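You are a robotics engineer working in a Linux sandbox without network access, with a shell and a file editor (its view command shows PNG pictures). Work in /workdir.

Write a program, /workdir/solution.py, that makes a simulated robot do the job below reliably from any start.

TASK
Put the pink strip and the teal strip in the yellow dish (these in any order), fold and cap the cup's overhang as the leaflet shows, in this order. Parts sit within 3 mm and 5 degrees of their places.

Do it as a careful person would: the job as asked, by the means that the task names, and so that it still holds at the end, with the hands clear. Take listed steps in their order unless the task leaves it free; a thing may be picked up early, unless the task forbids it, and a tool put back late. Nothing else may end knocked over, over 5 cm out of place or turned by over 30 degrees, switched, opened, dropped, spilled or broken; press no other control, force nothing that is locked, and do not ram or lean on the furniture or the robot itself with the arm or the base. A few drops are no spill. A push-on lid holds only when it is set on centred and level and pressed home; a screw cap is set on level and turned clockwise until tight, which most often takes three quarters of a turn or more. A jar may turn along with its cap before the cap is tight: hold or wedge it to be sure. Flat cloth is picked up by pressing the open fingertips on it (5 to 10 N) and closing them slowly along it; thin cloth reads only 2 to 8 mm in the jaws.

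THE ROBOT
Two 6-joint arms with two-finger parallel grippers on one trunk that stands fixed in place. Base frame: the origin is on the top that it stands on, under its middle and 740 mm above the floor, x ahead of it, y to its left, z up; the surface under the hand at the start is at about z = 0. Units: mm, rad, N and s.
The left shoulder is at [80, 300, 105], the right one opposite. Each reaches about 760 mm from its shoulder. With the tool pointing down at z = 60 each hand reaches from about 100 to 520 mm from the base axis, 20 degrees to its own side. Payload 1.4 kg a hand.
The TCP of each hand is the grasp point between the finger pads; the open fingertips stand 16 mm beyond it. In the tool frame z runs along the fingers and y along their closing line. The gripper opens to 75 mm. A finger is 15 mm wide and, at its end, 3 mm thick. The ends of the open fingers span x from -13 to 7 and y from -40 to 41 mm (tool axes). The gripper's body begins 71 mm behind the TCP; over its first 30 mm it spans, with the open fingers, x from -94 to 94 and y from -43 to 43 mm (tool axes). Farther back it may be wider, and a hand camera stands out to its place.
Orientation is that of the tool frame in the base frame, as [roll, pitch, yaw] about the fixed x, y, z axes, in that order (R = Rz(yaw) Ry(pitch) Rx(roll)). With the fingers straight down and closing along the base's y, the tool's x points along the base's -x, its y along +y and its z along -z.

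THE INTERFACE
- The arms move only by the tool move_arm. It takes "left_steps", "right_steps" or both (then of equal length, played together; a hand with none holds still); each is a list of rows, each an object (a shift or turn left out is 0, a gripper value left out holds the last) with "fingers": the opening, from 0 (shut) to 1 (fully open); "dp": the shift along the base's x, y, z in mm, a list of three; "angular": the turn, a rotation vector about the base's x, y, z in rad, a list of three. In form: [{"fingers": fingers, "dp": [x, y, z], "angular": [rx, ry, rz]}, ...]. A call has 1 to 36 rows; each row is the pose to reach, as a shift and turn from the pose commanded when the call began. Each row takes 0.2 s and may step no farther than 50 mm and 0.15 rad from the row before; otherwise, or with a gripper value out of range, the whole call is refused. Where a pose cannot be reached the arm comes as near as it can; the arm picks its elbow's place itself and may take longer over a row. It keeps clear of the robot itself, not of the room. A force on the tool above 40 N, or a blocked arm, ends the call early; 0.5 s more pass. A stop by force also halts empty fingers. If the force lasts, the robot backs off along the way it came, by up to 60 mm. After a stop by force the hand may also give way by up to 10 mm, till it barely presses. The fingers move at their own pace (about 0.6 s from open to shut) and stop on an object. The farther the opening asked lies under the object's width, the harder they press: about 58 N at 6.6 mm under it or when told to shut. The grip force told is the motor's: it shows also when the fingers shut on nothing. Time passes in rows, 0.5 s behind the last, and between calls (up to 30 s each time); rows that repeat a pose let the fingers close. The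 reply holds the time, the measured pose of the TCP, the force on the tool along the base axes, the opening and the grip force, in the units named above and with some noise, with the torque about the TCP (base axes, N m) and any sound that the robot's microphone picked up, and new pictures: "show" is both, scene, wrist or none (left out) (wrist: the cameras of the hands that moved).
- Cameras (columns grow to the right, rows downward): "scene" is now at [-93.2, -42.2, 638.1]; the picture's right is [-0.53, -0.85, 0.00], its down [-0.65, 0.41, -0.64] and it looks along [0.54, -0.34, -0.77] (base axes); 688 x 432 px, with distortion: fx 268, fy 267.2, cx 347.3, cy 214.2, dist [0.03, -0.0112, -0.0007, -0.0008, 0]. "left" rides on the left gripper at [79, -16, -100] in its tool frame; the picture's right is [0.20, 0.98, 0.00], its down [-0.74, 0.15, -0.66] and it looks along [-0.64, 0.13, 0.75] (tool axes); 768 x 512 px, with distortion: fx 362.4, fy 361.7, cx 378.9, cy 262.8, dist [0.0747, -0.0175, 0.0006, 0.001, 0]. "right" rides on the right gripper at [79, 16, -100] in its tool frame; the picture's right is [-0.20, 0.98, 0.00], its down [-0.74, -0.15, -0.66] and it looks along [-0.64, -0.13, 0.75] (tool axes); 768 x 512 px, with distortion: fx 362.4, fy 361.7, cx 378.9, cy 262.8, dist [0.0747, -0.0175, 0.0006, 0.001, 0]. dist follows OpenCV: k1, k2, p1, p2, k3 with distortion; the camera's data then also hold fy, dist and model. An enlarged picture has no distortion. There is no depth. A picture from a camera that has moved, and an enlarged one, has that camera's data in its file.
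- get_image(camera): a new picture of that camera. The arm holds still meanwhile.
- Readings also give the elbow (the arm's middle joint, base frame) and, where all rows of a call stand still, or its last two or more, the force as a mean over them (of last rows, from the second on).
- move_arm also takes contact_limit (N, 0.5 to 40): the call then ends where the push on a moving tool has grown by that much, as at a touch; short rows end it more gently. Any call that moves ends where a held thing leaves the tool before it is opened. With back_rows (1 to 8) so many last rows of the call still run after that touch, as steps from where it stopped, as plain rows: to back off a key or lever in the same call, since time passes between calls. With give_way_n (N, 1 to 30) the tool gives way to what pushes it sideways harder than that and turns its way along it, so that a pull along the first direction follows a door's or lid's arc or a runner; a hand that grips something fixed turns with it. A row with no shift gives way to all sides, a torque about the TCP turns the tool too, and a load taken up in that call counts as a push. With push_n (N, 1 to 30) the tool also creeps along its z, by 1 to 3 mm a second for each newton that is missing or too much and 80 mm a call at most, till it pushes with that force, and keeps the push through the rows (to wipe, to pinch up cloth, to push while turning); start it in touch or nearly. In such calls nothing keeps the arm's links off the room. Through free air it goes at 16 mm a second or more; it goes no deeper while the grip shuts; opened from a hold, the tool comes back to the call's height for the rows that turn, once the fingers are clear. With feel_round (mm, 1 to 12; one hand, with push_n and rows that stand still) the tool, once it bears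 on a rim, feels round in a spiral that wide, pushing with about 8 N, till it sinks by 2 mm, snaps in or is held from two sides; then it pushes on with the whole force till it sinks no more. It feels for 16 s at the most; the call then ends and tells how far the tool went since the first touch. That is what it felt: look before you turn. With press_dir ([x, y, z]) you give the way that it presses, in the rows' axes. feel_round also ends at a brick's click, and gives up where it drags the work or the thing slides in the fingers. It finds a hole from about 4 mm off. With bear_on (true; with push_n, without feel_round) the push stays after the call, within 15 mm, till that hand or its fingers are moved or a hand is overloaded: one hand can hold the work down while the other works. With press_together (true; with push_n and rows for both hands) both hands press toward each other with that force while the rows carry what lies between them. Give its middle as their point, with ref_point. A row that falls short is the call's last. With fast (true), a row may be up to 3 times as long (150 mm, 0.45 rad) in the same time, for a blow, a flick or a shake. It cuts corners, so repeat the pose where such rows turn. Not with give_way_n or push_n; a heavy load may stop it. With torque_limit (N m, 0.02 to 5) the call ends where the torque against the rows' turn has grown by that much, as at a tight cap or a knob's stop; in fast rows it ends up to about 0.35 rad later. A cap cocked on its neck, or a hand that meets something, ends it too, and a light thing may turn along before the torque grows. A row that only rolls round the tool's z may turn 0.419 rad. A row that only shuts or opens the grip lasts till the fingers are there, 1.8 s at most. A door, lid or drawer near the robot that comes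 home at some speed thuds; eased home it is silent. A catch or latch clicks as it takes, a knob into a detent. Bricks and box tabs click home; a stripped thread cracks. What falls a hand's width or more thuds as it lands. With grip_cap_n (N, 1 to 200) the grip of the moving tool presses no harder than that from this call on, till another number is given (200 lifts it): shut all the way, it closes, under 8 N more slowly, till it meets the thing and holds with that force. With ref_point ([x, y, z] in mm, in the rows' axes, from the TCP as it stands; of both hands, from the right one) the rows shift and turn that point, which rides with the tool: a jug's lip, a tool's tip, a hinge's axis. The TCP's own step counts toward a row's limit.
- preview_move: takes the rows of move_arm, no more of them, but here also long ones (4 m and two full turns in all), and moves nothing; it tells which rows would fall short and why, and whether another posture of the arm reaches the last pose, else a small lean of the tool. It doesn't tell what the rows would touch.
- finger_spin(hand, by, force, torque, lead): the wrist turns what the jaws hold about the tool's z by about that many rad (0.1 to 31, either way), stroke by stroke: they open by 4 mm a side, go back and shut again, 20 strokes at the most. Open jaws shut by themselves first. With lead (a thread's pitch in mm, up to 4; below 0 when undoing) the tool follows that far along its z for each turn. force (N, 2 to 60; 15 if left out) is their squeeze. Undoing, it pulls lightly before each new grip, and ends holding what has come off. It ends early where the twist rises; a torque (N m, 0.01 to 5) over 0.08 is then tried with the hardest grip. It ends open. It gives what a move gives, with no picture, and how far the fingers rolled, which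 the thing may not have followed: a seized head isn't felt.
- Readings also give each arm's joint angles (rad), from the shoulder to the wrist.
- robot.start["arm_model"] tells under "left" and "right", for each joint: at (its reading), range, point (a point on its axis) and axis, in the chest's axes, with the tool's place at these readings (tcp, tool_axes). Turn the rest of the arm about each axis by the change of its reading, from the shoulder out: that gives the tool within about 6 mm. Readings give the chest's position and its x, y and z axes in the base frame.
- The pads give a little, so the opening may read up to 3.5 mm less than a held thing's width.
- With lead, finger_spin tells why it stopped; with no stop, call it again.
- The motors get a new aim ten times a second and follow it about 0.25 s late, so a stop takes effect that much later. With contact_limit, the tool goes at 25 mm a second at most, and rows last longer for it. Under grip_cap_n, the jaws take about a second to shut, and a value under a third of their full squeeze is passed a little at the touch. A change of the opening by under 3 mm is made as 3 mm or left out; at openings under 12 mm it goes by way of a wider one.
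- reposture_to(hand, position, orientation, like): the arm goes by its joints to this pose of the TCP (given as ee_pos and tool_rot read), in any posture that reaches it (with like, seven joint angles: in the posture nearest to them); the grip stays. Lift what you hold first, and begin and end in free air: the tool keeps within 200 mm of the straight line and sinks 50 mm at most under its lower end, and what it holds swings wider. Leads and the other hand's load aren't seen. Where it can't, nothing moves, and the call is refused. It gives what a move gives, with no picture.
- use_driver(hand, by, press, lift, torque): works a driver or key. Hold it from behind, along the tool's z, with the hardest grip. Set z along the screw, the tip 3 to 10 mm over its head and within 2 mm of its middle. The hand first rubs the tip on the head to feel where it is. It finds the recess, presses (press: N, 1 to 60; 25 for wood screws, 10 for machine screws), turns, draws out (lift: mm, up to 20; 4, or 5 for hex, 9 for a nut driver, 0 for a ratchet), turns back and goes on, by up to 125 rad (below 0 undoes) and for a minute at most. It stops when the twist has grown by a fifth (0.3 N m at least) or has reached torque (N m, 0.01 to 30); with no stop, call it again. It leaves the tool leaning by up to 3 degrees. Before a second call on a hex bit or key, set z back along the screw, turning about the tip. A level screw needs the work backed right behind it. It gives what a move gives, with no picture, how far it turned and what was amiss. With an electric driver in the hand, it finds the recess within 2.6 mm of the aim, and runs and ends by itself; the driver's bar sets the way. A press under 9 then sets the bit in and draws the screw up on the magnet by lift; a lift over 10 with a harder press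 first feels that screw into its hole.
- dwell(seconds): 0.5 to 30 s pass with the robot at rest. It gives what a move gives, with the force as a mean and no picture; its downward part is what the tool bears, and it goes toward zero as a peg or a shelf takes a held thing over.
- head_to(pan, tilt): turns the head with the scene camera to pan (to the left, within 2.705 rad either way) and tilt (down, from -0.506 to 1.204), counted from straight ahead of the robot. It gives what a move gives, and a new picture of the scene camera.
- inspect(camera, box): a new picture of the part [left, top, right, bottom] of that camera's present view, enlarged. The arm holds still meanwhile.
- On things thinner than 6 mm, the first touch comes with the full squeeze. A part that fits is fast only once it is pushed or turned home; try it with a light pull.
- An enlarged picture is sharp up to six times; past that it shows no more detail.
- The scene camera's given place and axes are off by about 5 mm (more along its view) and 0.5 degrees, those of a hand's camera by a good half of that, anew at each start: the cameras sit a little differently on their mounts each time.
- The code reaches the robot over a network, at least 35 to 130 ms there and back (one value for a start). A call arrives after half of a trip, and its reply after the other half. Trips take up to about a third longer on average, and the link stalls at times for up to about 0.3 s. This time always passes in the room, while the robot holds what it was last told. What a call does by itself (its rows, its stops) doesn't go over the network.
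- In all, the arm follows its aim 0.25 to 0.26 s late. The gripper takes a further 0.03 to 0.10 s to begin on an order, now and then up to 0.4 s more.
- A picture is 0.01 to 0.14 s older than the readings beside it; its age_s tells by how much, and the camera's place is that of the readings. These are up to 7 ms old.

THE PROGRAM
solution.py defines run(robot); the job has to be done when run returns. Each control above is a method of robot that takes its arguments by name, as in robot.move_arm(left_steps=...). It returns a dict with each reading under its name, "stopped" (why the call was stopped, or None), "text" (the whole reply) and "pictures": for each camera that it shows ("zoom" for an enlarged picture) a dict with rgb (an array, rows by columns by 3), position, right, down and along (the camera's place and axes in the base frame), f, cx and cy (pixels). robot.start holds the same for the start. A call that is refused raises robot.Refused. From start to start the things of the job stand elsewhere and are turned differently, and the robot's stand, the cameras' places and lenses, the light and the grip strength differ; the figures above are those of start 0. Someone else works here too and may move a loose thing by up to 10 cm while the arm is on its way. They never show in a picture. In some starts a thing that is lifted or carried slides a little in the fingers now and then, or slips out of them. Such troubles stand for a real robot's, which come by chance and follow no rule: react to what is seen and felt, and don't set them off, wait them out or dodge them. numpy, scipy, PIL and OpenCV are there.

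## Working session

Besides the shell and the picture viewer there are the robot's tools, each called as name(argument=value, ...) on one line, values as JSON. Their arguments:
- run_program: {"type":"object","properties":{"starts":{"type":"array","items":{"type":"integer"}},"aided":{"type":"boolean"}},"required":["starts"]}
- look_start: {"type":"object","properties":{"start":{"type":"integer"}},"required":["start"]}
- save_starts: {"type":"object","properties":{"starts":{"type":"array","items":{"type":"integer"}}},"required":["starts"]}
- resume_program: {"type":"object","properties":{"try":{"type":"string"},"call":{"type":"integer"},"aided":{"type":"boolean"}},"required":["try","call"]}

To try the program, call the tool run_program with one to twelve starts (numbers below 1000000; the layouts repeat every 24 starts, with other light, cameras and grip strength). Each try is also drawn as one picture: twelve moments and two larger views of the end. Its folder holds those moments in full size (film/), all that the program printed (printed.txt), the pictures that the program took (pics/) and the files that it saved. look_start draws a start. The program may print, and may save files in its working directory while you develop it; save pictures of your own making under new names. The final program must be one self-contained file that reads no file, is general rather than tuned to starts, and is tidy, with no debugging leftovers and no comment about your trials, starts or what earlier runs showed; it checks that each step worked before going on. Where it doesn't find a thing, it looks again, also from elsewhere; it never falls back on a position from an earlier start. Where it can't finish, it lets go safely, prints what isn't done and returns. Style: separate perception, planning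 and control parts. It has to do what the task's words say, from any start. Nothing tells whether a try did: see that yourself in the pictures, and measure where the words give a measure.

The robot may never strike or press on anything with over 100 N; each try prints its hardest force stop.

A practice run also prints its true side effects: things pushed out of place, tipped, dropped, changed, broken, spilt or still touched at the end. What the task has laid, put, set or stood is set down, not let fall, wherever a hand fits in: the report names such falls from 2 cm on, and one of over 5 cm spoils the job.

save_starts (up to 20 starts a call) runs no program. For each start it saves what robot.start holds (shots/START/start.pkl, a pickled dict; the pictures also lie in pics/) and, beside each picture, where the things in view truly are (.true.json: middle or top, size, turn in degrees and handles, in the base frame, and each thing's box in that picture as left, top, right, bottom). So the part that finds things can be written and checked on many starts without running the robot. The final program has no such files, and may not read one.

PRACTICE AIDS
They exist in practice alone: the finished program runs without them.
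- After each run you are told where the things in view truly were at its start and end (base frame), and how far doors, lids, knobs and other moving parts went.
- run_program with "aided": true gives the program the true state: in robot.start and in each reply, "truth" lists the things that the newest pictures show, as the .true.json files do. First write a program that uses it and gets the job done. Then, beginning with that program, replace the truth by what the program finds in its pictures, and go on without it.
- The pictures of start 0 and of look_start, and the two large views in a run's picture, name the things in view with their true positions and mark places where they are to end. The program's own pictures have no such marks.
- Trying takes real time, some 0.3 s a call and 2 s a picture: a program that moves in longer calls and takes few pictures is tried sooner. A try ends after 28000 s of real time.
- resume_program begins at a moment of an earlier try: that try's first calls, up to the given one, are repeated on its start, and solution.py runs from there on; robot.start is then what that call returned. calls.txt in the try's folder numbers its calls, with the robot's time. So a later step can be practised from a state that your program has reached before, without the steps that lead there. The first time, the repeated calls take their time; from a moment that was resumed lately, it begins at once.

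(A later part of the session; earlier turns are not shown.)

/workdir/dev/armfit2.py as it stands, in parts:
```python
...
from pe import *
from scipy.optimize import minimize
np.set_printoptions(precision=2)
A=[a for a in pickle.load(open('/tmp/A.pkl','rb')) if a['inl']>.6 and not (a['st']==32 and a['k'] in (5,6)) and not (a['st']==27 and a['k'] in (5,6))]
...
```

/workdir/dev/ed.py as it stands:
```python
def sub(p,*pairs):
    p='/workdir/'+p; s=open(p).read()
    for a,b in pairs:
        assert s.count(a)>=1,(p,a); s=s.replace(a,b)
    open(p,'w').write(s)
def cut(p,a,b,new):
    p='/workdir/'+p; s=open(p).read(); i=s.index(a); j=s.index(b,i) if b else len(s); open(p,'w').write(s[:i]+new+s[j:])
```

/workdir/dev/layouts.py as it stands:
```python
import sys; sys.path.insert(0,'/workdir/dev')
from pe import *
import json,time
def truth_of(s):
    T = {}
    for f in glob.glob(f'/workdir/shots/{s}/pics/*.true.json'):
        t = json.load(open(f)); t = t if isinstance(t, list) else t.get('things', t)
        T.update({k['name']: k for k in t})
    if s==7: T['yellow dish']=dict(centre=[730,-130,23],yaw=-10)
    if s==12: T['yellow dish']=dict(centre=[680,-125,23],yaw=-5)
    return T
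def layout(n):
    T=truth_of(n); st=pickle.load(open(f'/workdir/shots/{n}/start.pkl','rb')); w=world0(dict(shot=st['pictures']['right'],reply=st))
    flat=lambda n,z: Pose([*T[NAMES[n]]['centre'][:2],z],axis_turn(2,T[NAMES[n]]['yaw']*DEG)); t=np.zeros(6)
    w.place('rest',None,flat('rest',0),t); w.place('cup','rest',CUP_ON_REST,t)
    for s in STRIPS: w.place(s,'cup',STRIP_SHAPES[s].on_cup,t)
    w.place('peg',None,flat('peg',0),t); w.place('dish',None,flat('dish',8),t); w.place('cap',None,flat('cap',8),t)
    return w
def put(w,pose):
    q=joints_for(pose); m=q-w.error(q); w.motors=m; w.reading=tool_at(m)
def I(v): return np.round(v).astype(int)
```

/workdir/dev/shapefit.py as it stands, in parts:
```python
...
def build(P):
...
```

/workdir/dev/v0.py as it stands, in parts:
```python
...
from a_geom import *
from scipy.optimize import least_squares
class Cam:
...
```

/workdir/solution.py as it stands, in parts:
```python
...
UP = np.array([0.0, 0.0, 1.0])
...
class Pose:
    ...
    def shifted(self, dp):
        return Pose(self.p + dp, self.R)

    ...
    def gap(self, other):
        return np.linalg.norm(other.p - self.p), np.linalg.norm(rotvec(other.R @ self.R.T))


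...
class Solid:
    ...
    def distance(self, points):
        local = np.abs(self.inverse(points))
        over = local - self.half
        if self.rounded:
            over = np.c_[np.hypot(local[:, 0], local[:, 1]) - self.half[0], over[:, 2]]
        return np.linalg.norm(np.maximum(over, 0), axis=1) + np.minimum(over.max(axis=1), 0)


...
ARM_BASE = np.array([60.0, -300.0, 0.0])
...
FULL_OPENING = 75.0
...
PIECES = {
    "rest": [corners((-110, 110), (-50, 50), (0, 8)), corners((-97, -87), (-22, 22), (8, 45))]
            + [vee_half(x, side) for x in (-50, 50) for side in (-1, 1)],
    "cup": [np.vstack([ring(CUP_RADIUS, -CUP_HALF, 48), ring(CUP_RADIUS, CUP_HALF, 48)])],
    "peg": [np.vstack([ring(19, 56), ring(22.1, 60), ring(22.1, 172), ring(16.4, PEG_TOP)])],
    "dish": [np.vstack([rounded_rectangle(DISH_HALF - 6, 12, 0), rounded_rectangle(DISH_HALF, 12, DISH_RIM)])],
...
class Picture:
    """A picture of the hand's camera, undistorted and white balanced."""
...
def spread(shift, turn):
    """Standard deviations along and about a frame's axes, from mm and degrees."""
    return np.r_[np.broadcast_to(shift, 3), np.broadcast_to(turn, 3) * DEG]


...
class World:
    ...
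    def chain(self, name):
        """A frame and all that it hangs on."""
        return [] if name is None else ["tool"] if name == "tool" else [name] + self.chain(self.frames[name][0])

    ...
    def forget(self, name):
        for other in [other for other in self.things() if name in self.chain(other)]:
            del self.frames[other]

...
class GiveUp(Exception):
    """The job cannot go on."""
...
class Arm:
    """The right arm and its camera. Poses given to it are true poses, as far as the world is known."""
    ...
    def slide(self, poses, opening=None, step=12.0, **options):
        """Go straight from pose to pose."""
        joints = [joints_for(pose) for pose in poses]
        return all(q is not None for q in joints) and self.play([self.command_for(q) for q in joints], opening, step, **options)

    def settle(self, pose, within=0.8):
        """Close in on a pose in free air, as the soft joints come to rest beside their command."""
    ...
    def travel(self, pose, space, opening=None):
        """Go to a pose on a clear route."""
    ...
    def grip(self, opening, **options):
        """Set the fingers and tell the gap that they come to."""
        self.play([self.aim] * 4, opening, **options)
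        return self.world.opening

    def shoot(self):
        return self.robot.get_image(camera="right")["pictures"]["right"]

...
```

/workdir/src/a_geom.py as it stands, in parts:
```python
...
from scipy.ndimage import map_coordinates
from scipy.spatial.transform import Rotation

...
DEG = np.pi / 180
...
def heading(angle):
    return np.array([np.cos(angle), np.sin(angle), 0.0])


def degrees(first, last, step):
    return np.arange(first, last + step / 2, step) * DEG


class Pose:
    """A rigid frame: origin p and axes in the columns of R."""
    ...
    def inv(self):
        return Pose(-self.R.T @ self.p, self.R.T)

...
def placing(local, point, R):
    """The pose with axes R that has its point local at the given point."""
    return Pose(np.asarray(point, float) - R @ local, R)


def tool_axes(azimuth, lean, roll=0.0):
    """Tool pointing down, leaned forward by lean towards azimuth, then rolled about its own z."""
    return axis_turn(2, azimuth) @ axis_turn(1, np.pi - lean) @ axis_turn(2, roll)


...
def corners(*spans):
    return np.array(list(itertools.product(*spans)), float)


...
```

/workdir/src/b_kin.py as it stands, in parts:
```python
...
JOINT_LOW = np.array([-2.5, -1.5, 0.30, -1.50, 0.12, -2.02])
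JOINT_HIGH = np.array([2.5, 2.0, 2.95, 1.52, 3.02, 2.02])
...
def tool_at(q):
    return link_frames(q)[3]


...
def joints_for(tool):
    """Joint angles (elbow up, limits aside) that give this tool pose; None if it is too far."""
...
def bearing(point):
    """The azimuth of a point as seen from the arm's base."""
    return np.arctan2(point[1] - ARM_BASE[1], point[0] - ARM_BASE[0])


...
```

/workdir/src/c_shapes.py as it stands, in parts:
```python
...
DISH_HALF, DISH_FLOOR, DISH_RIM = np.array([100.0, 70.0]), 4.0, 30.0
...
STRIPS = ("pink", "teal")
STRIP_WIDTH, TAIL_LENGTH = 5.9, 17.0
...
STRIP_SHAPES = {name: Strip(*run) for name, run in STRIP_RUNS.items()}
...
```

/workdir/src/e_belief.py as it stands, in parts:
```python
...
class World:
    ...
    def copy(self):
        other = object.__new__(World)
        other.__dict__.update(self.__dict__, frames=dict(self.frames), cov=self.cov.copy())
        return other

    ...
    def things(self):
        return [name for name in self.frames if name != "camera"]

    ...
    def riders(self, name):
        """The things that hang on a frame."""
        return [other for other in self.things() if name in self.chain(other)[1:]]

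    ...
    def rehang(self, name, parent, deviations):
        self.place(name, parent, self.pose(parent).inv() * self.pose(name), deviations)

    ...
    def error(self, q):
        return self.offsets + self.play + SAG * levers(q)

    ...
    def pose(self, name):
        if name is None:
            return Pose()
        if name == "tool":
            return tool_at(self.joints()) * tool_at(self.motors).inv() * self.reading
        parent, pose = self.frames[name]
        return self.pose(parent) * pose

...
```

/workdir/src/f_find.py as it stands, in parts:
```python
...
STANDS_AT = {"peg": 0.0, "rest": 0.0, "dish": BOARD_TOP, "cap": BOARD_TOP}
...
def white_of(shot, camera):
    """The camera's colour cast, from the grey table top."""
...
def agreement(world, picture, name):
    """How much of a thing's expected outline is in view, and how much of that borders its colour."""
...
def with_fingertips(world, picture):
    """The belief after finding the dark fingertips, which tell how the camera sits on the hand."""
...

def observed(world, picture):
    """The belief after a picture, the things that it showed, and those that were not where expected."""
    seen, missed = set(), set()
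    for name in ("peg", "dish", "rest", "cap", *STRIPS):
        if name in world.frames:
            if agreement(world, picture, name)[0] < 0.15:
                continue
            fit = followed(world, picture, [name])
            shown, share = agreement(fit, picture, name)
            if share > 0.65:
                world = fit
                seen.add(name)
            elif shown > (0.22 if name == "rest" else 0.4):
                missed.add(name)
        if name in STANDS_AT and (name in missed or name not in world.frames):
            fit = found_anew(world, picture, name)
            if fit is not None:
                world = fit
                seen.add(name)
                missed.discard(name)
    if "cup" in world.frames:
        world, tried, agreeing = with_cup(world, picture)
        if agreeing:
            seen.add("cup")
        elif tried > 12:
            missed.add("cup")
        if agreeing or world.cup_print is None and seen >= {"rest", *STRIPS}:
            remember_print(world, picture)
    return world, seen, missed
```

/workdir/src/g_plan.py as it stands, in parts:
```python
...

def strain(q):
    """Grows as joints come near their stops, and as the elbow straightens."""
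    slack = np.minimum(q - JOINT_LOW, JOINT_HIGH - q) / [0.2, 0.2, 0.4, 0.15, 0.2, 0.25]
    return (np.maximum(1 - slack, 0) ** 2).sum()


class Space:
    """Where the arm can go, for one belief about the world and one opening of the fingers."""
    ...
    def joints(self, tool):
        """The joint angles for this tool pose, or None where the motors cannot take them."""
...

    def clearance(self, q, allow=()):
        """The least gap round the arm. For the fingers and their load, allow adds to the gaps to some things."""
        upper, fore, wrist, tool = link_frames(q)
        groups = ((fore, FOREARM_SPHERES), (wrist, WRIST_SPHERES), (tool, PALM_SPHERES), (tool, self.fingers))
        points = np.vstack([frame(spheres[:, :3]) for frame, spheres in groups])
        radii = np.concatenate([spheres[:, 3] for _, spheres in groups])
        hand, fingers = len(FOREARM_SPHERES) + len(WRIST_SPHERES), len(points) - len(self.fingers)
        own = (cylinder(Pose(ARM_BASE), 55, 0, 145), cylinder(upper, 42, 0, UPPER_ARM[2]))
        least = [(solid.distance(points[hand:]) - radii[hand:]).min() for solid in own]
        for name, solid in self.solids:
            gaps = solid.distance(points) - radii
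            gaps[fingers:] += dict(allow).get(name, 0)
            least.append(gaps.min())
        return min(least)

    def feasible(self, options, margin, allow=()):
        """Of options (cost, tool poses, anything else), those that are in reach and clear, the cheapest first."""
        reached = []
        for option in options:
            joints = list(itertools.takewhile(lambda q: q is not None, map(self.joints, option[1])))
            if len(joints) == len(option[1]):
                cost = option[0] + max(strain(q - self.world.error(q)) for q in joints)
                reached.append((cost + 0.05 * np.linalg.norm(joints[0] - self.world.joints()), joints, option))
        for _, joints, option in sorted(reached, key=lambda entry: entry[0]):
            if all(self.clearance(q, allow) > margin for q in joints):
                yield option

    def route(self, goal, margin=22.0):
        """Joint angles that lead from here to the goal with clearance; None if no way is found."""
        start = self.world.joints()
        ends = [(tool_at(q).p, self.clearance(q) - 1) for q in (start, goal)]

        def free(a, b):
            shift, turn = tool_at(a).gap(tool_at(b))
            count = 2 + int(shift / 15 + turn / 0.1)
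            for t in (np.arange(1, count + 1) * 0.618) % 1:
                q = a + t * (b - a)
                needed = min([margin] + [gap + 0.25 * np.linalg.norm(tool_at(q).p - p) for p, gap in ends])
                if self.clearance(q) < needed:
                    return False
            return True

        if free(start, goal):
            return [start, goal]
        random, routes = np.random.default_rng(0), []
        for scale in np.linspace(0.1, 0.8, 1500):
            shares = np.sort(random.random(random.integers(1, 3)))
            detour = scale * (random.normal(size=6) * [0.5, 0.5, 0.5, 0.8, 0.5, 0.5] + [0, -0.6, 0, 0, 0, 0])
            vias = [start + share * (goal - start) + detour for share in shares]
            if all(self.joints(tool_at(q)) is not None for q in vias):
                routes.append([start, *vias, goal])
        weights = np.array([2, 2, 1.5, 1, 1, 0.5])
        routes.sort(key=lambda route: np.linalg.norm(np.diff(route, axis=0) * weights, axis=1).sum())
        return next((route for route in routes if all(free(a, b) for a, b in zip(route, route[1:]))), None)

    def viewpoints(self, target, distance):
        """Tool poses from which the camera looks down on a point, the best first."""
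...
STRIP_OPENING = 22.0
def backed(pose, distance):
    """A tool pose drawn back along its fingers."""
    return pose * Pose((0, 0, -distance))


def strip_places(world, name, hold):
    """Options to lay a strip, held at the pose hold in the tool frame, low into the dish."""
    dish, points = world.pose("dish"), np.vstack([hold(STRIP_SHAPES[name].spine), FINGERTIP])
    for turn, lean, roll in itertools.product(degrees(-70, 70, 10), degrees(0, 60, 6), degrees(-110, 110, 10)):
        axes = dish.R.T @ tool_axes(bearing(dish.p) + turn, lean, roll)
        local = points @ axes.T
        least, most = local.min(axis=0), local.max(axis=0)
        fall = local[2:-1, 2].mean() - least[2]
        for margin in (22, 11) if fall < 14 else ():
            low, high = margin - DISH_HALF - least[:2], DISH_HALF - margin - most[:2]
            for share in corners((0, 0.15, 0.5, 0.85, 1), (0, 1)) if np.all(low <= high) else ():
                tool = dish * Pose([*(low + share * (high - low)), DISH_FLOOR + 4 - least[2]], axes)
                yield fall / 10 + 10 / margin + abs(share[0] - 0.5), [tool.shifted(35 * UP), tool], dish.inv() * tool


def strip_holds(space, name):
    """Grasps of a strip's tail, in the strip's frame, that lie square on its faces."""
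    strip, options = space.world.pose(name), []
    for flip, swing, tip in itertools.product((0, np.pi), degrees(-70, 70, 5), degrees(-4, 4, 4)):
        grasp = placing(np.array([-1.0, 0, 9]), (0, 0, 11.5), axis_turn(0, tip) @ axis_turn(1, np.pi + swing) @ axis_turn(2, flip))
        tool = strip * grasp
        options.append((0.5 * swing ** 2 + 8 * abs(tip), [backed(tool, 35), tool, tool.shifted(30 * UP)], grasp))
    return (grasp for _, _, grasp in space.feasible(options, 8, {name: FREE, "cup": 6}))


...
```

```bash
cd /workdir && python3 - <<'EOF'
import sys; sys.path.insert(0,'dev')
from ed import *
cut('src/g_plan.py','def strip_places','def strip_holds','''def strip_in_dish(world, name, tool):
    """For a held strip with the tool at this pose: its gap to the dish's walls and floor, and how far it would fall."""
    points = (world.pose("dish").inv() * tool * world.frames[name][1])(STRIP_SHAPES[name].spine)
    heights = points[:, 2] - DISH_FLOOR - STRIP_WIDTH / 2
    return (DISH_HALF - np.abs(points[:, :2])).min(), heights.min(), heights[2:].mean()


def strip_place(space, name, near=None):
    """The tool's pose that has a held strip low and well inside the dish; None if there is none."""
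    world = space.world

    def cost(tool):
        wall, floor, fall = strip_in_dish(world, name, tool)
        return fall + 5 * max(1.5 - floor, 0) + 0.4 * max(28 - wall, 0) + 3 * max(13 - wall, 0)

    dish, middle = world.pose("dish"), world.frames[name][1](STRIP_SHAPES[name].spine[2:].mean(axis=0))
    seeds = [near] if near else [
        placing(middle, dish((0, 0, DISH_FLOOR + 14)) - back * heading(bearing(dish.p)), tool_axes(bearing(dish.p) + turn, lean, roll))
        for back, turn, lean, roll in itertools.product((0, 30, 60), degrees(-60, 60, 15), degrees(0, 50, 10), degrees(-105, 105, 15))]
    tool = space.best(seeds, cost, 3, {"board": 4})
    return tool if tool and cost(tool) < 45 else None


''')
sub('src/g_plan.py',('''    def route(self, goal''','''    def best(self, seeds, cost, margin, allow=()):
        """The clear tool pose of least cost, climbing down from the most promising seeds; None if none is clear."""
        def total(q):
            motors = q - self.world.error(q)
            beyond = np.abs(motors - np.clip(motors, JOINT_LOW + 0.02, JOINT_HIGH - 0.02)).sum()
            return cost(tool_at(q)) + 6 * strain(motors) + 1000 * beyond + 6 * max(margin - self.clearance(q, allow), 0)

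        starts = [q for q in map(joints_for, sorted(seeds, key=cost)) if q is not None and strain(q) < 4][:120]
        ends = [minimize(total, q, method="Nelder-Mead", options={
            "maxfev": 600, "xatol": 0.003, "fatol": 0.05, "initial_simplex": np.vstack([q, q + 0.04 * np.eye(6)])}).x
            for q in sorted(starts, key=total)[:3]]
        clear = [q for q in ends if self.joints(tool_at(q)) is not None and self.clearance(q, allow) > margin - 1.5]
        return tool_at(min(clear, key=total)) if clear else None

    def route(self, goal'''))
sub('src/a_geom.py',('from scipy.spatial','from scipy.optimize import minimize\nfrom scipy.spatial'))
EOF
cat > /tmp/t2.py <<'EOF'
import sys; sys.path.insert(0,'/workdir/dev')
from layouts import *
for n in map(int,sys.argv[1:]):
    w=layout(n); o='%d'%n
    for name in STRIPS:
        sp=Space(w,STRIP_OPENING); t=time.time(); res=None
        for k,gr in enumerate(itertools.islice(strip_holds(sp,name),1)):
            w2=w.copy(); put(w2,w.pose(name)*gr); w2.rehang(name,'tool',np.zeros(6)); s2=Space(w2,14)
            res=strip_place(s2,name)
            if res: break
        if res: o+=' | %s k%d q %s wall,floor,fall %s %.1fs'%(name,k,I(s2.joints(res)/DEG),I(strip_in_dish(w2,name,res)),time.time()-t)
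        else: o+=' | %s NONE'%name
    print(o)
EOF
(python3 /tmp/t2.py 0 1 2 3 4 5 6 7 8 9 10 11 > /tmp/a.txt &  python3 /tmp/t2.py 12 13 14 15 16 17 18 19 20 21 22 23 > /tmp/b.txt; wait; cat /tmp/a.txt /tmp/b.txt)
```

```text
0 | pink k0 q [ 15  56  51  29  79 -24] wall,floor,fall [30  2  2] 0.9s | teal k0 q [ 20  66  32  54 135  71] wall,floor,fall [28  2  3] 0.8s
1 | pink k0 q [ 19  53  49  60  81 -67] wall,floor,fall [29  2  2] 0.8s | teal k0 q [ 11  56  42  61 101  57] wall,floor,fall [31  2  2] 0.8s
2 | pink k0 q [ 11  41  77  22  66 -40] wall,floor,fall [31  2  2] 0.9s | teal k0 q [ 19  54  50  58 125  81] wall,floor,fall [25  2  2] 0.8s
3 | pink k0 q [ 10  58  50  28  68 -34] wall,floor,fall [31  2  2] 0.9s | teal k0 q [ 13  69  25  57 104 102] wall,floor,fall [14  2 26] 0.7s
4 | pink k0 q [ 13  67  31  38  72 -32] wall,floor,fall [29  2  2] 0.8s | teal k0 q [ 21  63  40  39 139  56] wall,floor,fall [26  2  7] 0.8s
5 | pink k0 q [ 13  57  54  20  81 -20] wall,floor,fall [28  2  2] 0.7s | teal k0 q [ 7 62 39 30 85  7] wall,floor,fall [15  2  8] 0.9s
6 | pink k0 q [ 15  55  51  39  73 -40] wall,floor,fall [35  2  2] 0.9s | teal k0 q [ 21  65  33  57 132  74] wall,floor,fall [28  2  2] 0.7s
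7 | pink k0 q [ 15  55  55  25  77 -25] wall,floor,fall [28  2  3] 0.9s | teal k0 q [ 13  64  30  64 100 104] wall,floor,fall [28 12 30] 0.9s
8 | pink k0 q [19 67 33 28 92 -6] wall,floor,fall [20  2  5] 0.9s | teal k0 q [12 70 31 28 67  0] wall,floor,fall [25  2 12] 0.8s
9 | pink k0 q [ 17  63  39  34  81 -23] wall,floor,fall [32  2  2] 0.8s | teal k0 q [ 21  68  31  44 135  61] wall,floor,fall [17  2  2] 1.2s
10 | pink k0 q [  9  54  52  51  52 -65] wall,floor,fall [30  2  2] 1.2s | teal k0 q [ 20  57  44  57 120  76] wall,floor,fall [29  2  2] 1.0s
11 | pink k0 q [ 15  72  24  33  83 -10] wall,floor,fall [25  2  7] 0.9s | teal k0 q [16 70 29 25 81 15] wall,floor,fall [16  4 18] 1.1s
12 | pink k0 q [ 16  46  72  15  76 -25] wall,floor,fall [29  2  2] 0.8s | teal k0 q [ 21  57  45  59 127  81] wall,floor,fall [26  2  2] 0.9s
13 | pink k0 q [ 19  57  49  32  87 -19] wall,floor,fall [28  2  2] 0.9s | teal k0 q [ 21  59  43  51 138  66] wall,floor,fall [22  2  8] 0.8s
14 | pink k0 q [ 17  64  39  29  87 -12] wall,floor,fall [31  2  3] 0.7s | teal NONE
15 | pink k0 q [ 10  62  42  37  54 -47] wall,floor,fall [34  2  2] 0.8s | teal k0 q [ 22  67  28  59 129  86] wall,floor,fall [28  4 14] 0.9s
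16 | pink k0 q [  9  54  51  45  57 -61] wall,floor,fall [31  2  2] 0.9s | teal k0 q [ 21  63  32  66 125  87] wall,floor,fall [24  2  6] 0.7s
17 | pink k0 q [ 13  57  46  47  63 -55] wall,floor,fall [35  2  2] 0.7s | teal k0 q [ 23  60  42  52 133  73] wall,floor,fall [31  2  2] 0.8s
18 | pink k0 q [ 28  52  61  24 112   9] wall,floor,fall [30  2  2] 0.8s | teal k0 q [ 13  48  64  29 100  34] wall,floor,fall [37  2  2] 0.7s
19 | pink k0 q [ 10  58  48  38  54 -51] wall,floor,fall [36  2  2] 0.8s | teal k0 q [10 63 36 32 81  0] wall,floor,fall [18  2 11] 1.0s
20 | pink k0 q [  7  69  32  27  60 -21] wall,floor,fall [28  2  9] 1.2s | teal k0 q [13 73 23 31 71  5] wall,floor,fall [17  8 19] 1.0s
21 | pink k0 q [ 14  74  21  34  83 -12] wall,floor,fall [28  2  4] 1.0s | teal NONE
22 | pink k0 q [  8  58  49  36  55 -48] wall,floor,fall [35  2  2] 0.8s | teal k0 q [ 23  71  23  59 137  71] wall,floor,fall [15  2  3] 0.9s
23 | pink k0 q [ 16  65  38  28  80 -21] wall,floor,fall [30  1  2] 1.1s | teal NONE
```

```bash
cd /workdir && python3 - <<'EOF'
import sys; sys.path.insert(0,'dev')
from ed import *
cut('src/g_plan.py','def strip_in_dish','def strip_holds','''def strip_in_dish(world, name, tool):
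    """For the points of a held strip, with the tool at this pose: their gaps to the dish's walls and to its floor."""
    points = (world.pose("dish").inv() * tool * world.frames[name][1])(STRIP_SHAPES[name].spine)
    return (DISH_HALF - np.abs(points[:, :2])).ravel(), points[:, 2] - DISH_FLOOR - STRIP_WIDTH / 2


def strip_place(space, name, near=None):
    """The tool's pose that has a held strip low and well inside the dish; None if there is none."""
    def faults(tool):
        walls, floor = strip_in_dish(space.world, name, tool)
        return np.r_[0.4 * floor[2:].mean(), 4 * short_of(2, floor), 0.2 * short_of(30, walls), 2 * short_of(15, walls)]

    swing = bearing(space.world.pose("dish").p)
    seeds = [joints_for(near)] if near else corners([swing], [0.9], [0.9], (0.4, 0.9), (1.0, 1.6, 2.2), (-1.1, 0, 1.1))
    tool = space.best(seeds, faults, 4, {"board": 4})
    walls, floor = strip_in_dish(space.world, name, tool or Pose())
    return tool if walls.min() > 9 and floor.mean() < 40 else None


''')
cut('src/g_plan.py','    def best(self','    def route(self','''    def best(self, seeds, faults, margin, allow=()):
        """The clear tool pose with the least faults, searched from seeds of joint angles; None if none is clear."""
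        def all_faults(q):
            return np.r_[faults(tool_at(q)), 4 * strains(q - error), 3 * short_of(margin, self.gaps(q, allow))]

        error = self.world.error(seeds[0])
        low, high = JOINT_LOW + error + 0.02, JOINT_HIGH + error - 0.02
        fits = [least_squares(all_faults, np.clip(q, low, high), bounds=(low, high), diff_step=1e-4, ftol=0.01, max_nfev=30) for q in seeds]
        clear = [fit for fit in fits if self.clearance(fit.x, allow) > margin - 1.5]
        return tool_at(min(clear, key=lambda fit: fit.cost).x) if clear else None

''')
sub('src/g_plan.py',('''def strain(q):
    """Grows as joints come near their stops, and as the elbow straightens."""
    slack = np.minimum(q - JOINT_LOW, JOINT_HIGH - q) / [0.2, 0.2, 0.4, 0.15, 0.2, 0.25]
    return (np.maximum(1 - slack, 0) ** 2).sum()
''','''def short_of(wanted, values):
    return np.maximum(wanted - values, 0)


def strains(q):
    """They grow from 0 to 1 as joints come near their stops, and as the elbow straightens."""
    return short_of(1, np.minimum(q - JOINT_LOW, JOINT_HIGH - q) / [0.2, 0.2, 0.4, 0.15, 0.2, 0.25])
'''),('max(strain(q - self.world.error(q)) for q in joints)','max((strains(q - self.world.error(q)) ** 2).sum() for q in joints)'),
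('''    def clearance(self, q, allow=()):
        """The least gap round the arm. For the fingers and their load, allow adds to the gaps to some things."""''','''    def gaps(self, q, allow=()):
        """The gaps between the arm and each solid. For the fingers and their load, allow adds to the gaps to some things."""'''),
('''        return min(least)
''','''        return np.array(least)

    def clearance(self, q, allow=()):
        return self.gaps(q, allow).min()
'''))
sub('src/a_geom.py',('import minimize','import least_squares'))
sub('../tmp/t2.py',("I(strip_in_dish(w2,name,res))","(lambda a,b:I([a.min(),b.min(),b[2:].mean()]))(*strip_in_dish(w2,name,res))"))
EOF
(python3 /tmp/t2.py 0 1 2 3 4 5 6 7 8 9 10 11 > /tmp/a.txt &  python3 /tmp/t2.py 12 13 14 15 16 17 18 19 20 21 22 23 > /tmp/b.txt; wait; cat /tmp/a.txt /tmp/b.txt)
```

```text
0 | pink k0 q [ 15  56  55  21  80 -20] wall,floor,fall [30  2  2] 1.9s | teal k0 q [ 18  56  55  28 130  56] wall,floor,fall [18  2  4] 1.4s
1 | pink k0 q [ 13  46  68  29  64 -45] wall,floor,fall [30  2  2] 1.5s | teal k0 q [ 15  53  49  60 108  73] wall,floor,fall [30  2  3] 1.6s
2 | pink k0 q [ 13  54  51  49  61 -63] wall,floor,fall [30  2  2] 1.6s | teal k0 q [ 16  57  41  65 115  84] wall,floor,fall [25  2  5] 1.4s
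3 | pink k0 q [ 21  56  51  19 104  20] wall,floor,fall [17  2 19] 1.3s | teal k0 q [ 9 56 52 18 92  7] wall,floor,fall [15  2 13] 1.3s
4 | pink k0 q [ 15  56  54  21  76 -22] wall,floor,fall [28  2  4] 1.3s | teal k0 q [  7  57  47  21  78 -14] wall,floor,fall [15  2 22] 1.5s
5 | pink k0 q [ 12  59  50  23  70 -27] wall,floor,fall [31  2  3] 1.6s | teal k0 q [ 9 56 51 20 91  9] wall,floor,fall [15  2 11] 1.2s
6 | pink k0 q [ 19  58  51  23  86 -15] wall,floor,fall [22  2  2] 1.5s | teal k0 q [ 17  54  56  28 123  49] wall,floor,fall [15  5  6] 1.6s
7 | pink k0 q [ 20  60  49  20  92 -20] wall,floor,fall [30  2 10] 1.4s | teal k0 q [ 4 62 49 12 64 -4] wall,floor,fall [16  2  8] 1.3s
8 | pink k0 q [ 12  59  50  17  69 -12] wall,floor,fall [25  2 12] 1.7s | teal k0 q [11 60 50 15 64  8] wall,floor,fall [15  2 20] 1.3s
9 | pink k0 q [ 18  60  49  20  84 -17] wall,floor,fall [30  2  2] 1.5s | teal k0 q [13 54 47 29 98 -5] wall,floor,fall [15  2 27] 1.3s
10 | pink k0 q [ 15  53  52  52  56 -65] wall,floor,fall [29  2  2] 1.6s | teal k0 q [ 22  46  67  37 127  67] wall,floor,fall [30  2  3] 1.3s
11 | pink k0 q [ 9 59 50 13 64 -5] wall,floor,fall [21  2 18] 1.5s | teal k0 q [10 65 41 18 67  7] wall,floor,fall [17  2 17] 1.1s
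12 | pink k0 q [ 13  51  60  32  56 -49] wall,floor,fall [32  2  2] 1.5s | teal k0 q [10 53 49 37 82 -5] wall,floor,fall [15  2 14] 1.4s
13 | pink k0 q [ 17  58  51  21  86 -16] wall,floor,fall [28  2  2] 1.4s | teal k0 q [ 17  55  56  26 127  59] wall,floor,fall [14  8 15] 1.4s
14 | pink k0 q [ 15  60  50  20  82 -17] wall,floor,fall [29  2  3] 1.6s | teal k0 q [11 55 52 21 91  4] wall,floor,fall [15  2 16] 1.3s
15 | pink k0 q [ 15  59  50  23  76 -23] wall,floor,fall [29  2  2] 1.4s | teal k0 q [ 9 57 47 26 79 -4] wall,floor,fall [15  2 14] 1.2s
16 | pink k0 q [ 14  54  57  27  56 -44] wall,floor,fall [30  2  2] 1.4s | teal k0 q [  5  59  49  19  60 -11] wall,floor,fall [23  2  9] 1.5s
17 | pink k0 q [ 13  53  59  30  52 -48] wall,floor,fall [31  2  2] 1.5s | teal k0 q [  5  57  52  20  54 -17] wall,floor,fall [16  2  9] 1.3s
18 | pink k0 q [ 26  55  54  27 103  -1] wall,floor,fall [30  2  2] 1.6s | teal k0 q [ 8 55 50 41 81 10] wall,floor,fall [29  2  3] 1.4s
19 | pink k0 q [ 18  58  51  21  75 -25] wall,floor,fall [31  2  3] 1.4s | teal k0 q [ 7 60 51 10 67 -3] wall,floor,fall [20  2  8] 1.5s
20 | pink k0 q [  9  60  50  12  66 -12] wall,floor,fall [23  2 12] 1.5s | teal k0 q [12 64 44 15 73 11] wall,floor,fall [15  2 16] 1.5s
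21 | pink k0 q [  8  62  46  20  61 -21] wall,floor,fall [30  2  8] 1.4s | teal k0 q [ 15  59  46  18 109   4] wall,floor,fall [15  2 24] 1.3s
22 | pink k0 q [ 17  58  51  22  85 -15] wall,floor,fall [29  2  2] 1.6s | teal k0 q [ 22  56  54  33 137  71] wall,floor,fall [15  8 17] 1.1s
23 | pink k0 q [ 16  59  49  25  82 -37] wall,floor,fall [25  2 14] 1.6s | teal k0 q [ 19  54  51  21 114   8] wall,floor,fall [14  2 26] 1.1s
```

```bash
cd /workdir && python3 - <<'EOF'
import sys; sys.path.insert(0,'dev')
from ed import *
sub('src/g_plan.py',('''def short_of(wanted, values):
    return np.maximum(wanted - values, 0)
''','''def short_of(wanted, values, softness=0.7):
    """By how much values fall short of what is wanted, with a rounded onset."""
    return np.logaddexp(0, (wanted - values) / softness) * softness
'''),('0.2, 0.25])','0.2, 0.25], 0.1)'),('ftol=0.01, max_nfev=30','ftol=1e-3, max_nfev=50'),('short_of(2, floor)','short_of(1, floor)'),('short_of(15, walls)','short_of(14, walls)'))
EOF
(python3 /tmp/t2.py 0 1 2 3 4 5 6 7 8 9 10 11 > /tmp/a.txt &  python3 /tmp/t2.py 12 13 14 15 16 17 18 19 20 21 22 23 > /tmp/b.txt; wait; cat /tmp/a.txt /tmp/b.txt)
```

```text
0 | pink k0 q [ 14  56  55  21  77 -22] wall,floor,fall [30  3  3] 2.6s | teal k0 q [ 20  56  55  29 136  55] wall,floor,fall [21  2  6] 3.1s
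1 | pink k0 q [ 15  47  64  35  70 -44] wall,floor,fall [31  3  3] 2.6s | teal k0 q [ 13  50  57  45 108  54] wall,floor,fall [31  2  3] 2.9s
2 | pink k0 q [ 12  50  60  36  61 -52] wall,floor,fall [32  2  3] 2.5s | teal k0 q [ 21  55  52  52 136  80] wall,floor,fall [27  2  3] 2.9s
3 | pink k0 q [ 15  61  47  21  85 -15] wall,floor,fall [31  3  3] 2.4s | teal k0 q [ 4 66 40 15 68 -1] wall,floor,fall [23  2  8] 2.9s
4 | pink k0 q [ 14  56  55  19  71 -23] wall,floor,fall [31  2  5] 2.4s | teal k0 q [ 19  61  46  32 134  52] wall,floor,fall [20  2  5] 3.1s
5 | pink k0 q [ 17  60  48  21  91 -11] wall,floor,fall [31  3  3] 2.6s | teal k0 q [ 5 64 42 18 75  2] wall,floor,fall [22  2  8] 2.5s
6 | pink k0 q [ 16  53  59  23  73 -28] wall,floor,fall [31  3  3] 2.5s | teal k0 q [ 21  53  58  33 134  62] wall,floor,fall [29  2  3] 2.6s
7 | pink k0 q [ 14  56  55  20  74 -26] wall,floor,fall [31  3  3] 2.3s | teal k0 q [ 4 66 40 17 62 -7] wall,floor,fall [19  2  8] 2.6s
8 | pink k0 q [ 13  61  44  23  72 -16] wall,floor,fall [26  2  9] 2.8s | teal k0 q [12 67 35 26 66  1] wall,floor,fall [22  2 13] 2.4s
9 | pink k0 q [ 17  59  50  19  81 -19] wall,floor,fall [30  3  3] 2.3s | teal k0 q [ 23  58  53  26 141  47] wall,floor,fall [16  2 10] 2.8s
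10 | pink k0 q [  9  48  65  37  52 -56] wall,floor,fall [31  3  3] 2.4s | teal k0 q [ 17  53  49  58 108  72] wall,floor,fall [31  2  3] 2.5s
11 | pink k0 q [ 12  66  38  22  75 -17] wall,floor,fall [26  2  6] 2.6s | teal k0 q [14 69 32 22 78 12] wall,floor,fall [20  2 14] 2.1s
12 | pink k0 q [ 13  51  59  34  61 -48] wall,floor,fall [30  3  3] 3.1s | teal k0 q [ 22  57  45  59 129  82] wall,floor,fall [27  2  3] 2.9s
13 | pink k0 q [ 14  56  55  22  73 -27] wall,floor,fall [33  3  3] 2.3s | teal k0 q [ 22  57  50  41 140  63] wall,floor,fall [23  2  7] 3.0s
14 | pink k0 q [ 12  57  54  18  74 -24] wall,floor,fall [29  3  3] 2.6s | teal k0 q [ 6 65 40 18 72 -2] wall,floor,fall [19  2  9] 3.0s
15 | pink k0 q [ 15  58  50  25  75 -25] wall,floor,fall [30  3  3] 2.5s | teal k0 q [ 26  60  46  40 144  61] wall,floor,fall [18  2  8] 2.9s
16 | pink k0 q [ 13  53  58  28  58 -44] wall,floor,fall [30  3  3] 2.6s | teal k0 q [ 25  64  38  54 145  79] wall,floor,fall [24  2  3] 2.7s
17 | pink k0 q [ 18  53  56  32  72 -35] wall,floor,fall [32  3  3] 2.6s | teal k0 q [ 24  54  57  38 135  67] wall,floor,fall [29  2  3] 2.9s
18 | pink k0 q [ 30  56  54  27 120  17] wall,floor,fall [31  3  3] 2.2s | teal k0 q [ 5 58 51 23 60 -6] wall,floor,fall [30  2  3] 2.3s
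19 | pink k0 q [ 16  55  55  22  75 -26] wall,floor,fall [30  3  3] 2.5s | teal k0 q [ 6 66 40 17 62 -6] wall,floor,fall [25  2  8] 2.7s
20 | pink k0 q [ 12  67  35  24  75 -17] wall,floor,fall [26  2  6] 2.8s | teal k0 q [13 69 33 23 76 10] wall,floor,fall [19  2 14] 2.2s
21 | pink k0 q [  9  63  43  23  65 -22] wall,floor,fall [32  2  6] 2.4s | teal k0 q [ 6 68 37 13 79  2] wall,floor,fall [17  2 10] 2.4s
22 | pink k0 q [ 15  55  55  22  77 -23] wall,floor,fall [31  3  3] 2.2s | teal k0 q [ 4 66 39 19 58 -9] wall,floor,fall [21  2  8] 2.7s
23 | pink k0 q [ 16  61  46  23  79 -17] wall,floor,fall [30  2  5] 2.5s | teal k0 q [ 7 68 36 15 73  1] wall,floor,fall [19  2  8] 2.8s
```

```bash
cd /workdir && python3 - <<'EOF'
import sys; sys.path.insert(0,'dev')
from ed import *
sub('src/g_plan.py',('''        ends = [(tool_at(q).p, self.clearance(q) - 1) for q in (start, goal)]''','''        ends = [(tool_at(q).p, self.gaps(q) - 1) for q in (start, goal)]'''),
('''                needed = min([margin] + [gap + 0.25 * np.linalg.norm(tool_at(q).p - p) for p, gap in ends])
                if self.clearance(q) < needed:''','''                needed = np.min([gaps + 0.25 * np.linalg.norm(tool_at(q).p - p) for p, gaps in ends], axis=0)
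                if np.any(self.gaps(q) < np.minimum(needed, margin)):'''))
sub('src/f_find.py',('''def observed(world, picture):
    """The belief after a picture, the things that it showed, and those that were not where expected."""''','''def observed(world, picture, wanted=None):
    """The belief after a picture, the things that it showed, and those that were not where expected.

    Things that are unknown, missing or wanted are searched in the whole picture.
    """'''),('''        if name in world.frames:
            if agreement(world, picture, name)[0] < 0.15:
                continue
''','''        if name in world.frames and agreement(world, picture, name)[0] > 0.15:
'''),('''        if name in STANDS_AT and (name in missed or name not in world.frames):''','''        sought = name in missed or name not in world.frames or name == wanted and name not in seen
        if sought and name in STANDS_AT and name not in world.riders("tool"):'''))
EOF
cat > src/i_job.py <<'EOF'


# ================================================================ the job

SEARCH_SPOTS = ((450, 20), (230, 25), (680, 10), (700, 22), (330, 15), (580, 0), (200, 50), (520, 30), (760, 5))  # range, bearing
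TRIES = 4


class Job:
    def __init__(self, robot):
        self.arm = Arm(robot)
        self.white = white_of(robot.start["pictures"]["right"], self.world.pose("camera"))
        self.picture = Picture(robot.start["pictures"]["right"], self.white)

    @property
    def world(self):
        return self.arm.world

    # ---- looking

    def look(self, wanted=None):
        """Take a picture into the belief, and tell the things that it showed."""
        self.picture = Picture(self.arm.shoot(), self.white)
        self.arm.world, seen, _ = observed(self.world, self.picture, wanted)
        return seen

    def go(self, pose, opening=None):
        """Travel to a pose, setting the fingers on the way."""
        for _ in range(3):
            if self.arm.travel(pose, Space(self.world, max(self.world.opening, opening or 0)), opening):
                return True
        return False

    def view(self, target, distance, wanted=None):
        """Look at a point from about this distance."""
        for pose in itertools.islice(Space(self.world, self.world.opening).viewpoints(target, distance), 3):
            if self.go(pose):
                return self.look(wanted)
        return set()

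    def search(self, name):
        """Look over the table till a thing shows."""
        spots = [ARM_BASE + reach * heading(angle * DEG) for reach, angle in SEARCH_SPOTS]
        if name in self.world.frames:
            spots.insert(0, self.world.pose(name).p)
        if not any(name in self.view(spot, distance, name) for distance in (440, 330) for spot in spots):
            raise GiveUp(f"the {name} is nowhere to be seen")

    def examine(self, name, distance):
        """Make sure from nearby where a thing is."""
        for attempt in range(TRIES):
            middle = self.world.pose(name)(np.vstack(PIECES[name]).mean(axis=0))
            if name in self.view(middle, distance + 25 * attempt, name):
                return
            self.search(name)
        raise GiveUp(f"the {name} cannot be made out from nearby")

    def survey(self):
        """Find how the camera sits on the hand, rise straight up, and find the things."""
        self.arm.world = observed(with_fingertips(self.world, self.picture), self.picture)[0]
        start, space = self.arm.tool, Space(self.world, FULL_OPENING)
        for height in np.linspace(start.p[2], 290, 4)[1:]:
            poses = [Pose([*start.p[:2], height], tool_axes(0, lean)) for lean in degrees(0, 80, 5)]
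            self.arm.slide([next(pose for pose in poses if space.joints(pose) is not None)], step=25)
        self.picture = Picture(self.arm.shoot(), self.white)
        self.arm.world = observed(with_fingertips(self.world, self.picture), self.picture)[0]
        self.arm.grip(STRIP_OPENING)
        for reach, angle in SEARCH_SPOTS[:3]:
            self.view(ARM_BASE + reach * heading(angle * DEG), 440)
        for name in STANDS_AT:
            if name not in self.world.frames:
                self.search(name)

    # ---- taking things

    def reach(self, name, grasp, opening, standoffs):
        """Bring the open fingers to a grasp (in a thing's frame), looking again at each standoff on the way in."""
        def goal(standoff):
            return backed(self.world.pose(name) * grasp, standoff)

        if not self.go(goal(standoffs[0]), opening):
            return False
        for standoff in (*standoffs, 0):
            expected = goal(0)
            if not self.look() & {name, *self.world.chain(name)[1:2]} or expected.gap(goal(0))[0] > 20:
                break
            if not (self.arm.slide([goal(standoff)]) and self.arm.settle(goal(standoff))):
                break
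        else:
            return True
        self.back_off(standoffs[0])
        return False

    def back_off(self, distance):
        self.arm.slide([backed(self.arm.tool, distance)]) or self.arm.slide([self.arm.tool.shifted(distance * UP)])

    # ---- the strips

    def pick_strip(self, name):
        self.examine("rest", 270)
        grasp = next(strip_holds(Space(self.world, STRIP_OPENING), name), None)
        if grasp is None or not self.reach(name, grasp, STRIP_OPENING, (35, 14)):
            return False
        self.arm.grip(0)
        self.world.rehang(name, "tool", spread((1, 0.3, 1), (1, 3, 1)))
        self.arm.slide([self.arm.tool.shifted(30 * UP)], step=8)
        return name in self.look()

    def lay_strip(self, name):
        for _ in range(TRIES):
            place = strip_place(Space(self.world, 14), name)
            if place is None:
                raise GiveUp("the dish is out of reach")
            if not self.go(raised(place, 45)):
                continue
            expected = self.world.pose("dish")
            if "dish" not in self.look("dish"):
                self.examine("dish", 330)
            elif expected.gap(self.world.pose("dish"))[0] < 25:
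                place = strip_place(Space(self.world, 14), name, place)
                if place and self.arm.slide([raised(place, 40), place], step=8) and self.arm.settle(place, 1.5):
                    self.look()
                    self.arm.grip(14)
                    self.world.forget(name)
                    self.arm.slide([raised(place, 70)])
                    self.look()
                    return

    def move_strip(self, name):
        for _ in range(TRIES):
            if self.pick_strip(name):
                self.lay_strip(name)
                return
        raise GiveUp(f"the {name} strip could not be taken")
EOF
python3 - <<'EOF'
import sys; sys.path.insert(0,'/workdir/dev')
from ed import *
sub('src/g_plan.py',('''def strip_in_dish''','''def raised(pose, height):
    """A tool pose lifted from the shoulder alone, which takes no more reach."""
    return tool_at(joints_for(pose) - [0, height / np.linalg.norm(pose.p - ARM_BASE), 0, 0, 0, 0])


def strip_in_dish'''))
EOF
cat > dev/hooks.py <<'EOF'

# ---- dev hooks
import pickle, time, traceback
LOG = open('log.txt', 'w'); SHOTS = []; TRUTH = {}
def say(*a): print(*a, file=LOG, flush=True)
np.set_printoptions(precision=1, suppress=True, linewidth=200)
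NAMES = {'rest': 'wooden cup rest', 'peg': 'purple cup peg', 'dish': 'yellow dish', 'cap': 'gold foot cap', 'cup': 'slim cup'}
def plain(w): return dict(w.__dict__, frames={k: (a, p.p, p.R) for k, (a, p) in w.frames.items()}, reading=(w.reading.p, w.reading.R), cov=w.cov.copy())
def unplain(d):
    w = object.__new__(World); w.__dict__.update(d, frames={k: (a, Pose(p, R)) for k, (a, p, R) in d['frames'].items()}, reading=Pose(*d['reading'])); return w
class Spy:
    def __init__(s, robot, n=0):
        s.robot = robot; s.start = robot.start; s.Refused = robot.Refused; s.n = n; s.last = robot.start; s.keep(robot.start)
    def keep(s, r):
        if 'right_ee_pos' in r: s.last = r
        for t in r.get('truth', []): TRUTH[t['name']] = t
        if 'right' in r.get('pictures', {}):
            SHOTS.append(dict(n=s.n, shot=r['pictures']['right'], reply={k: v for k, v in s.last.items() if k != 'pictures'}, truth=dict(TRUTH), seen=[t['name'] for t in r.get('truth', [])]))
    def __getattr__(s, name):
        f = getattr(s.robot, name)
        def call(**kw):
            r = f(**kw); s.n += 1; s.keep(r)
            extra = [l for l in r['text'].splitlines() if not l.startswith(('left_', 'right_', 'chest', 'time_s', 'head pan', 'right joints allow'))]
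            if name != 'get_image': say('      #%d t%.0f r%d p %s w %.1f/%.0f F %s %s' % (s.n, r['time_s'], len(kw.get('right_steps', [])), np.array(r['right_ee_pos']), r['right_gripper_width'], r['right_gripper_force'], np.array(r['right_contact_force']).round(), ' | '.join(extra)[:200]))
            return r
        return call
def save_shots():
    for s in SHOTS:
        s['shot'] = dict(s['shot'], rgb=cv2.imencode('.jpg', s['shot']['rgb'], [1, 98, cv2.IMWRITE_JPEG_SAMPLING_FACTOR, cv2.IMWRITE_JPEG_SAMPLING_FACTOR_444])[1])
    pickle.dump(SHOTS, open('shots.pkl', 'wb'))
_observed = observed
def observed(world, picture, wanted=None):
    before = plain(world); w, seen, missed = _observed(world, picture, wanted); k = len(SHOTS) - 1
    SHOTS[k]['before'] = before; SHOTS[k]['after'] = plain(w); SHOTS[k]['white'] = JOB[0].white; o = ''
    for n in w.things():
        if n in seen:
            if n in world.frames:
                a, b = (x.pose('tool').inv() * x.pose(n) for x in (world, w)); d, t = a.gap(b); o += ' %s(%.1f,%.1f)' % (n, d, t / DEG)
            else: o += ' %s(new)' % n
            if n in NAMES and NAMES[n] in SHOTS[k]['seen']: o += str((w.pose(n)((0, 0, 6 * (n == 'cap'))) - TRUTH[NAMES[n]]['centre'])[:3 if n in ('cap', 'cup') else 2].round())
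    say('    pic %d #%d%s %s' % (k, SHOTS[k]['n'], o, 'MISSED %s' % missed if missed else ''))
    return w, seen, missed
JOB = []; DEPTH = [0]
def traced(cls, name):
    f = getattr(cls, name)
    def g(s, *a, **k):
        say(' ' * DEPTH[0] + '>', name, *[x for x in a if isinstance(x, (str, int, float))]); DEPTH[0] += 1
        try: r = f(s, *a, **k)
        finally: DEPTH[0] -= 1
        if r is False: say(' ' * DEPTH[0] + '<', name, 'False')
        return r
    setattr(cls, name, g)
for _n, _f in list(vars(Job).items()):
    if callable(_f) and _n not in ('__init__', 'look', 'view'): traced(Job, _n)
def checkpoint(job, tag):
    a = job.arm; say('CHECKPOINT', tag, a.robot.n)
    pickle.dump(dict(n=a.robot.n, world=plain(job.world), aim=(a.aim.p, a.aim.R), lead=(a.lead.p, a.lead.R), white=job.white, reply={k: v for k, v in a.reply.items() if k != 'pictures'},
                     extra={k: v for k, v in vars(job).items() if k not in ('arm', 'white', 'picture')}), open('state_%s.pkl' % tag, 'wb'))
def begin(robot, blob=None):
    if blob is None: job = Job(Spy(robot))
    else:
        import base64, zlib
        d = pickle.loads(zlib.decompress(base64.b64decode(blob))); job = object.__new__(Job); a = job.arm = object.__new__(Arm); job.white = d['white']; job.__dict__.update(d['extra'])
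        a.robot = Spy(robot, d['n']); a.robot.last = d['reply']; a.world = unplain(d['world']); a.aim = Pose(*d['aim']); a.lead = Pose(*d['lead']); a.clicks = 0; a.reply = d['reply']
    JOB[:] = [job]; return job
def guarded(f):
    def run(robot):
        try: f(robot)
        except Exception: say(traceback.format_exc()); print('EXC', traceback.format_exc()[-300:])
        finally: save_shots()
    return run
EOF
cat > build.sh <<'EOF'
#!/bin/bash
# usage: build.sh [exp/x.py [runs/NNN_startS/state_TAG.pkl]]   (no argument: the final program)
cd /workdir
if [ -z "$1" ]; then cat src/*.py > solution.py; else cat src/*.py dev/hooks.py $1 > solution.py
python3 - "$2" >> solution.py <<'PY'
import sys,base64,zlib,pickle
if sys.argv[1]:
    b=open(sys.argv[1],'rb').read(); print('STATE =',base64.b64encode(zlib.compress(b))); print('resume at call',pickle.loads(b)['n'],file=sys.stderr)
else: print('STATE = None')
PY
fi
python3 -m py_compile solution.py
EOF
cat > exp/j1.py <<'EOF'
@guarded
def run(robot):
    job = begin(robot, STATE)
    job.survey(); checkpoint(job, 'survey')
    for name in STRIPS:
        job.move_strip(name); checkpoint(job, name)
EOF
./build.sh exp/j1.py
```

```text
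(no output)
```

run_program(starts=[0], aided=true)

```text
start 0: the program ran to its end; ended at 66 s after 43 calls; force stops 0; side effects: af pink was dropped, not set down; pink strip was let fall 9 cm into its place; picture: runs/016_start0/film.png
truly, at the start (base frame, mm): pink strip middle [234.0, -199.0, 84.0], turned -21.0 degrees; dish top [731.0, -146.0, 12.0], turned -2.0 degrees; teal strip middle [250.0, -170.0, 82.0], turned 173.0 degrees; purple cup peg middle [489.0, -107.0, 91.0], turned 68.0 degrees; slim cup middle [235.0, -185.0, 50.0], turned -104.0 degrees; gold foot cap middle [670.0, -292.0, 14.0], turned 56.0 degrees; leaflet middle [484.0, 127.0, 133.0], turned 11.0 degrees; wooden cup rest middle [240.0, -187.0, 23.0], turned -14.0 degrees; small pine board middle [729.0, -192.0, 4.0], turned -2.0 degrees; yellow dish middle [731.0, -146.0, 23.0], turned -2.0 degrees
truly, at the end (base frame, mm): pink strip middle [249.0, -277.0, 3.0], turned -31.0 degrees; dish top [731.0, -146.0, 12.0], turned -2.0 degrees; teal strip middle [249.0, -172.0, 82.0], turned 173.0 degrees; purple cup peg middle [489.0, -107.0, 91.0], turned 68.0 degrees; slim cup middle [235.0, -185.0, 50.0], turned -104.0 degrees; gold foot cap middle [670.0, -292.0, 14.0], turned 56.0 degrees; fifth vinyl tab middle [317.0, -217.0, 73.0], turned to -4.0 degrees (shut 90.0, open 0.0); sixth vinyl tab middle [314.0, -230.0, 59.0], turned to -4.0 degrees (shut 90.0, open 0.0); fourth vinyl tab middle [322.0, -199.0, 74.0], turned to -4.0 degrees (shut 90.0, open 0.0); leaflet middle [484.0, 127.0, 133.0], turned 11.0 degrees; seventh vinyl tab middle [314.0, -229.0, 39.0], turned to -4.0 degrees (shut 90.0, open 0.0); wooden cup rest middle [240.0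, -187.0, 23.0], turned -14.0 degrees
truly, parts that move: fourth vinyl tab turns from 90 (shut) to 0 (open) degrees: -4 at the start, -4 to -4 on the way, -4 at the end; fifth vinyl tab turns from 90 (shut) to 0 (open) degrees: -4 at the start, -4 to -4 on the way, -4 at the end; third vinyl tab turns from 90 (shut) to 0 (open) degrees: -4 at the start, -4 to -4 on the way, -4 at the end; sixth vinyl tab turns from 90 (shut) to 0 (open) degrees: -4 at the start, -4 to -4 on the way, -4 at the end; seventh vinyl tab turns from 90 (shut) to 0 (open) degrees: -4 at the start, -4 to -4 on the way, -4 at the end; eighth vinyl tab turns from 90 (shut) to 0 (open) degrees: -4 at the start, -4 to -4 on the way, -4 at the end; second vinyl tab turns from 90 (shut) to 0 (open) degrees: -4 at the start, -4 to -4 on the way, -4 at the end; first vinyl tab turns from 90 (shut) to 0 (open) degrees: -4 at the start, -4 to -4 on the way, -4 at the end
EXC e); checkpoint(job, name)
    ~~~~~~~~~~~~~~^^^^^^
  File "solution.py", line 1347, in g
    try: r = f(s, *a, **k)
             ~^^^^^^^^^^^^
  File "solution.py", line 1299, in move_strip
    raise GiveUp(f"the {name} strip could not be taken")
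<run_path>.GiveUp: the pink strip could not be taken
```

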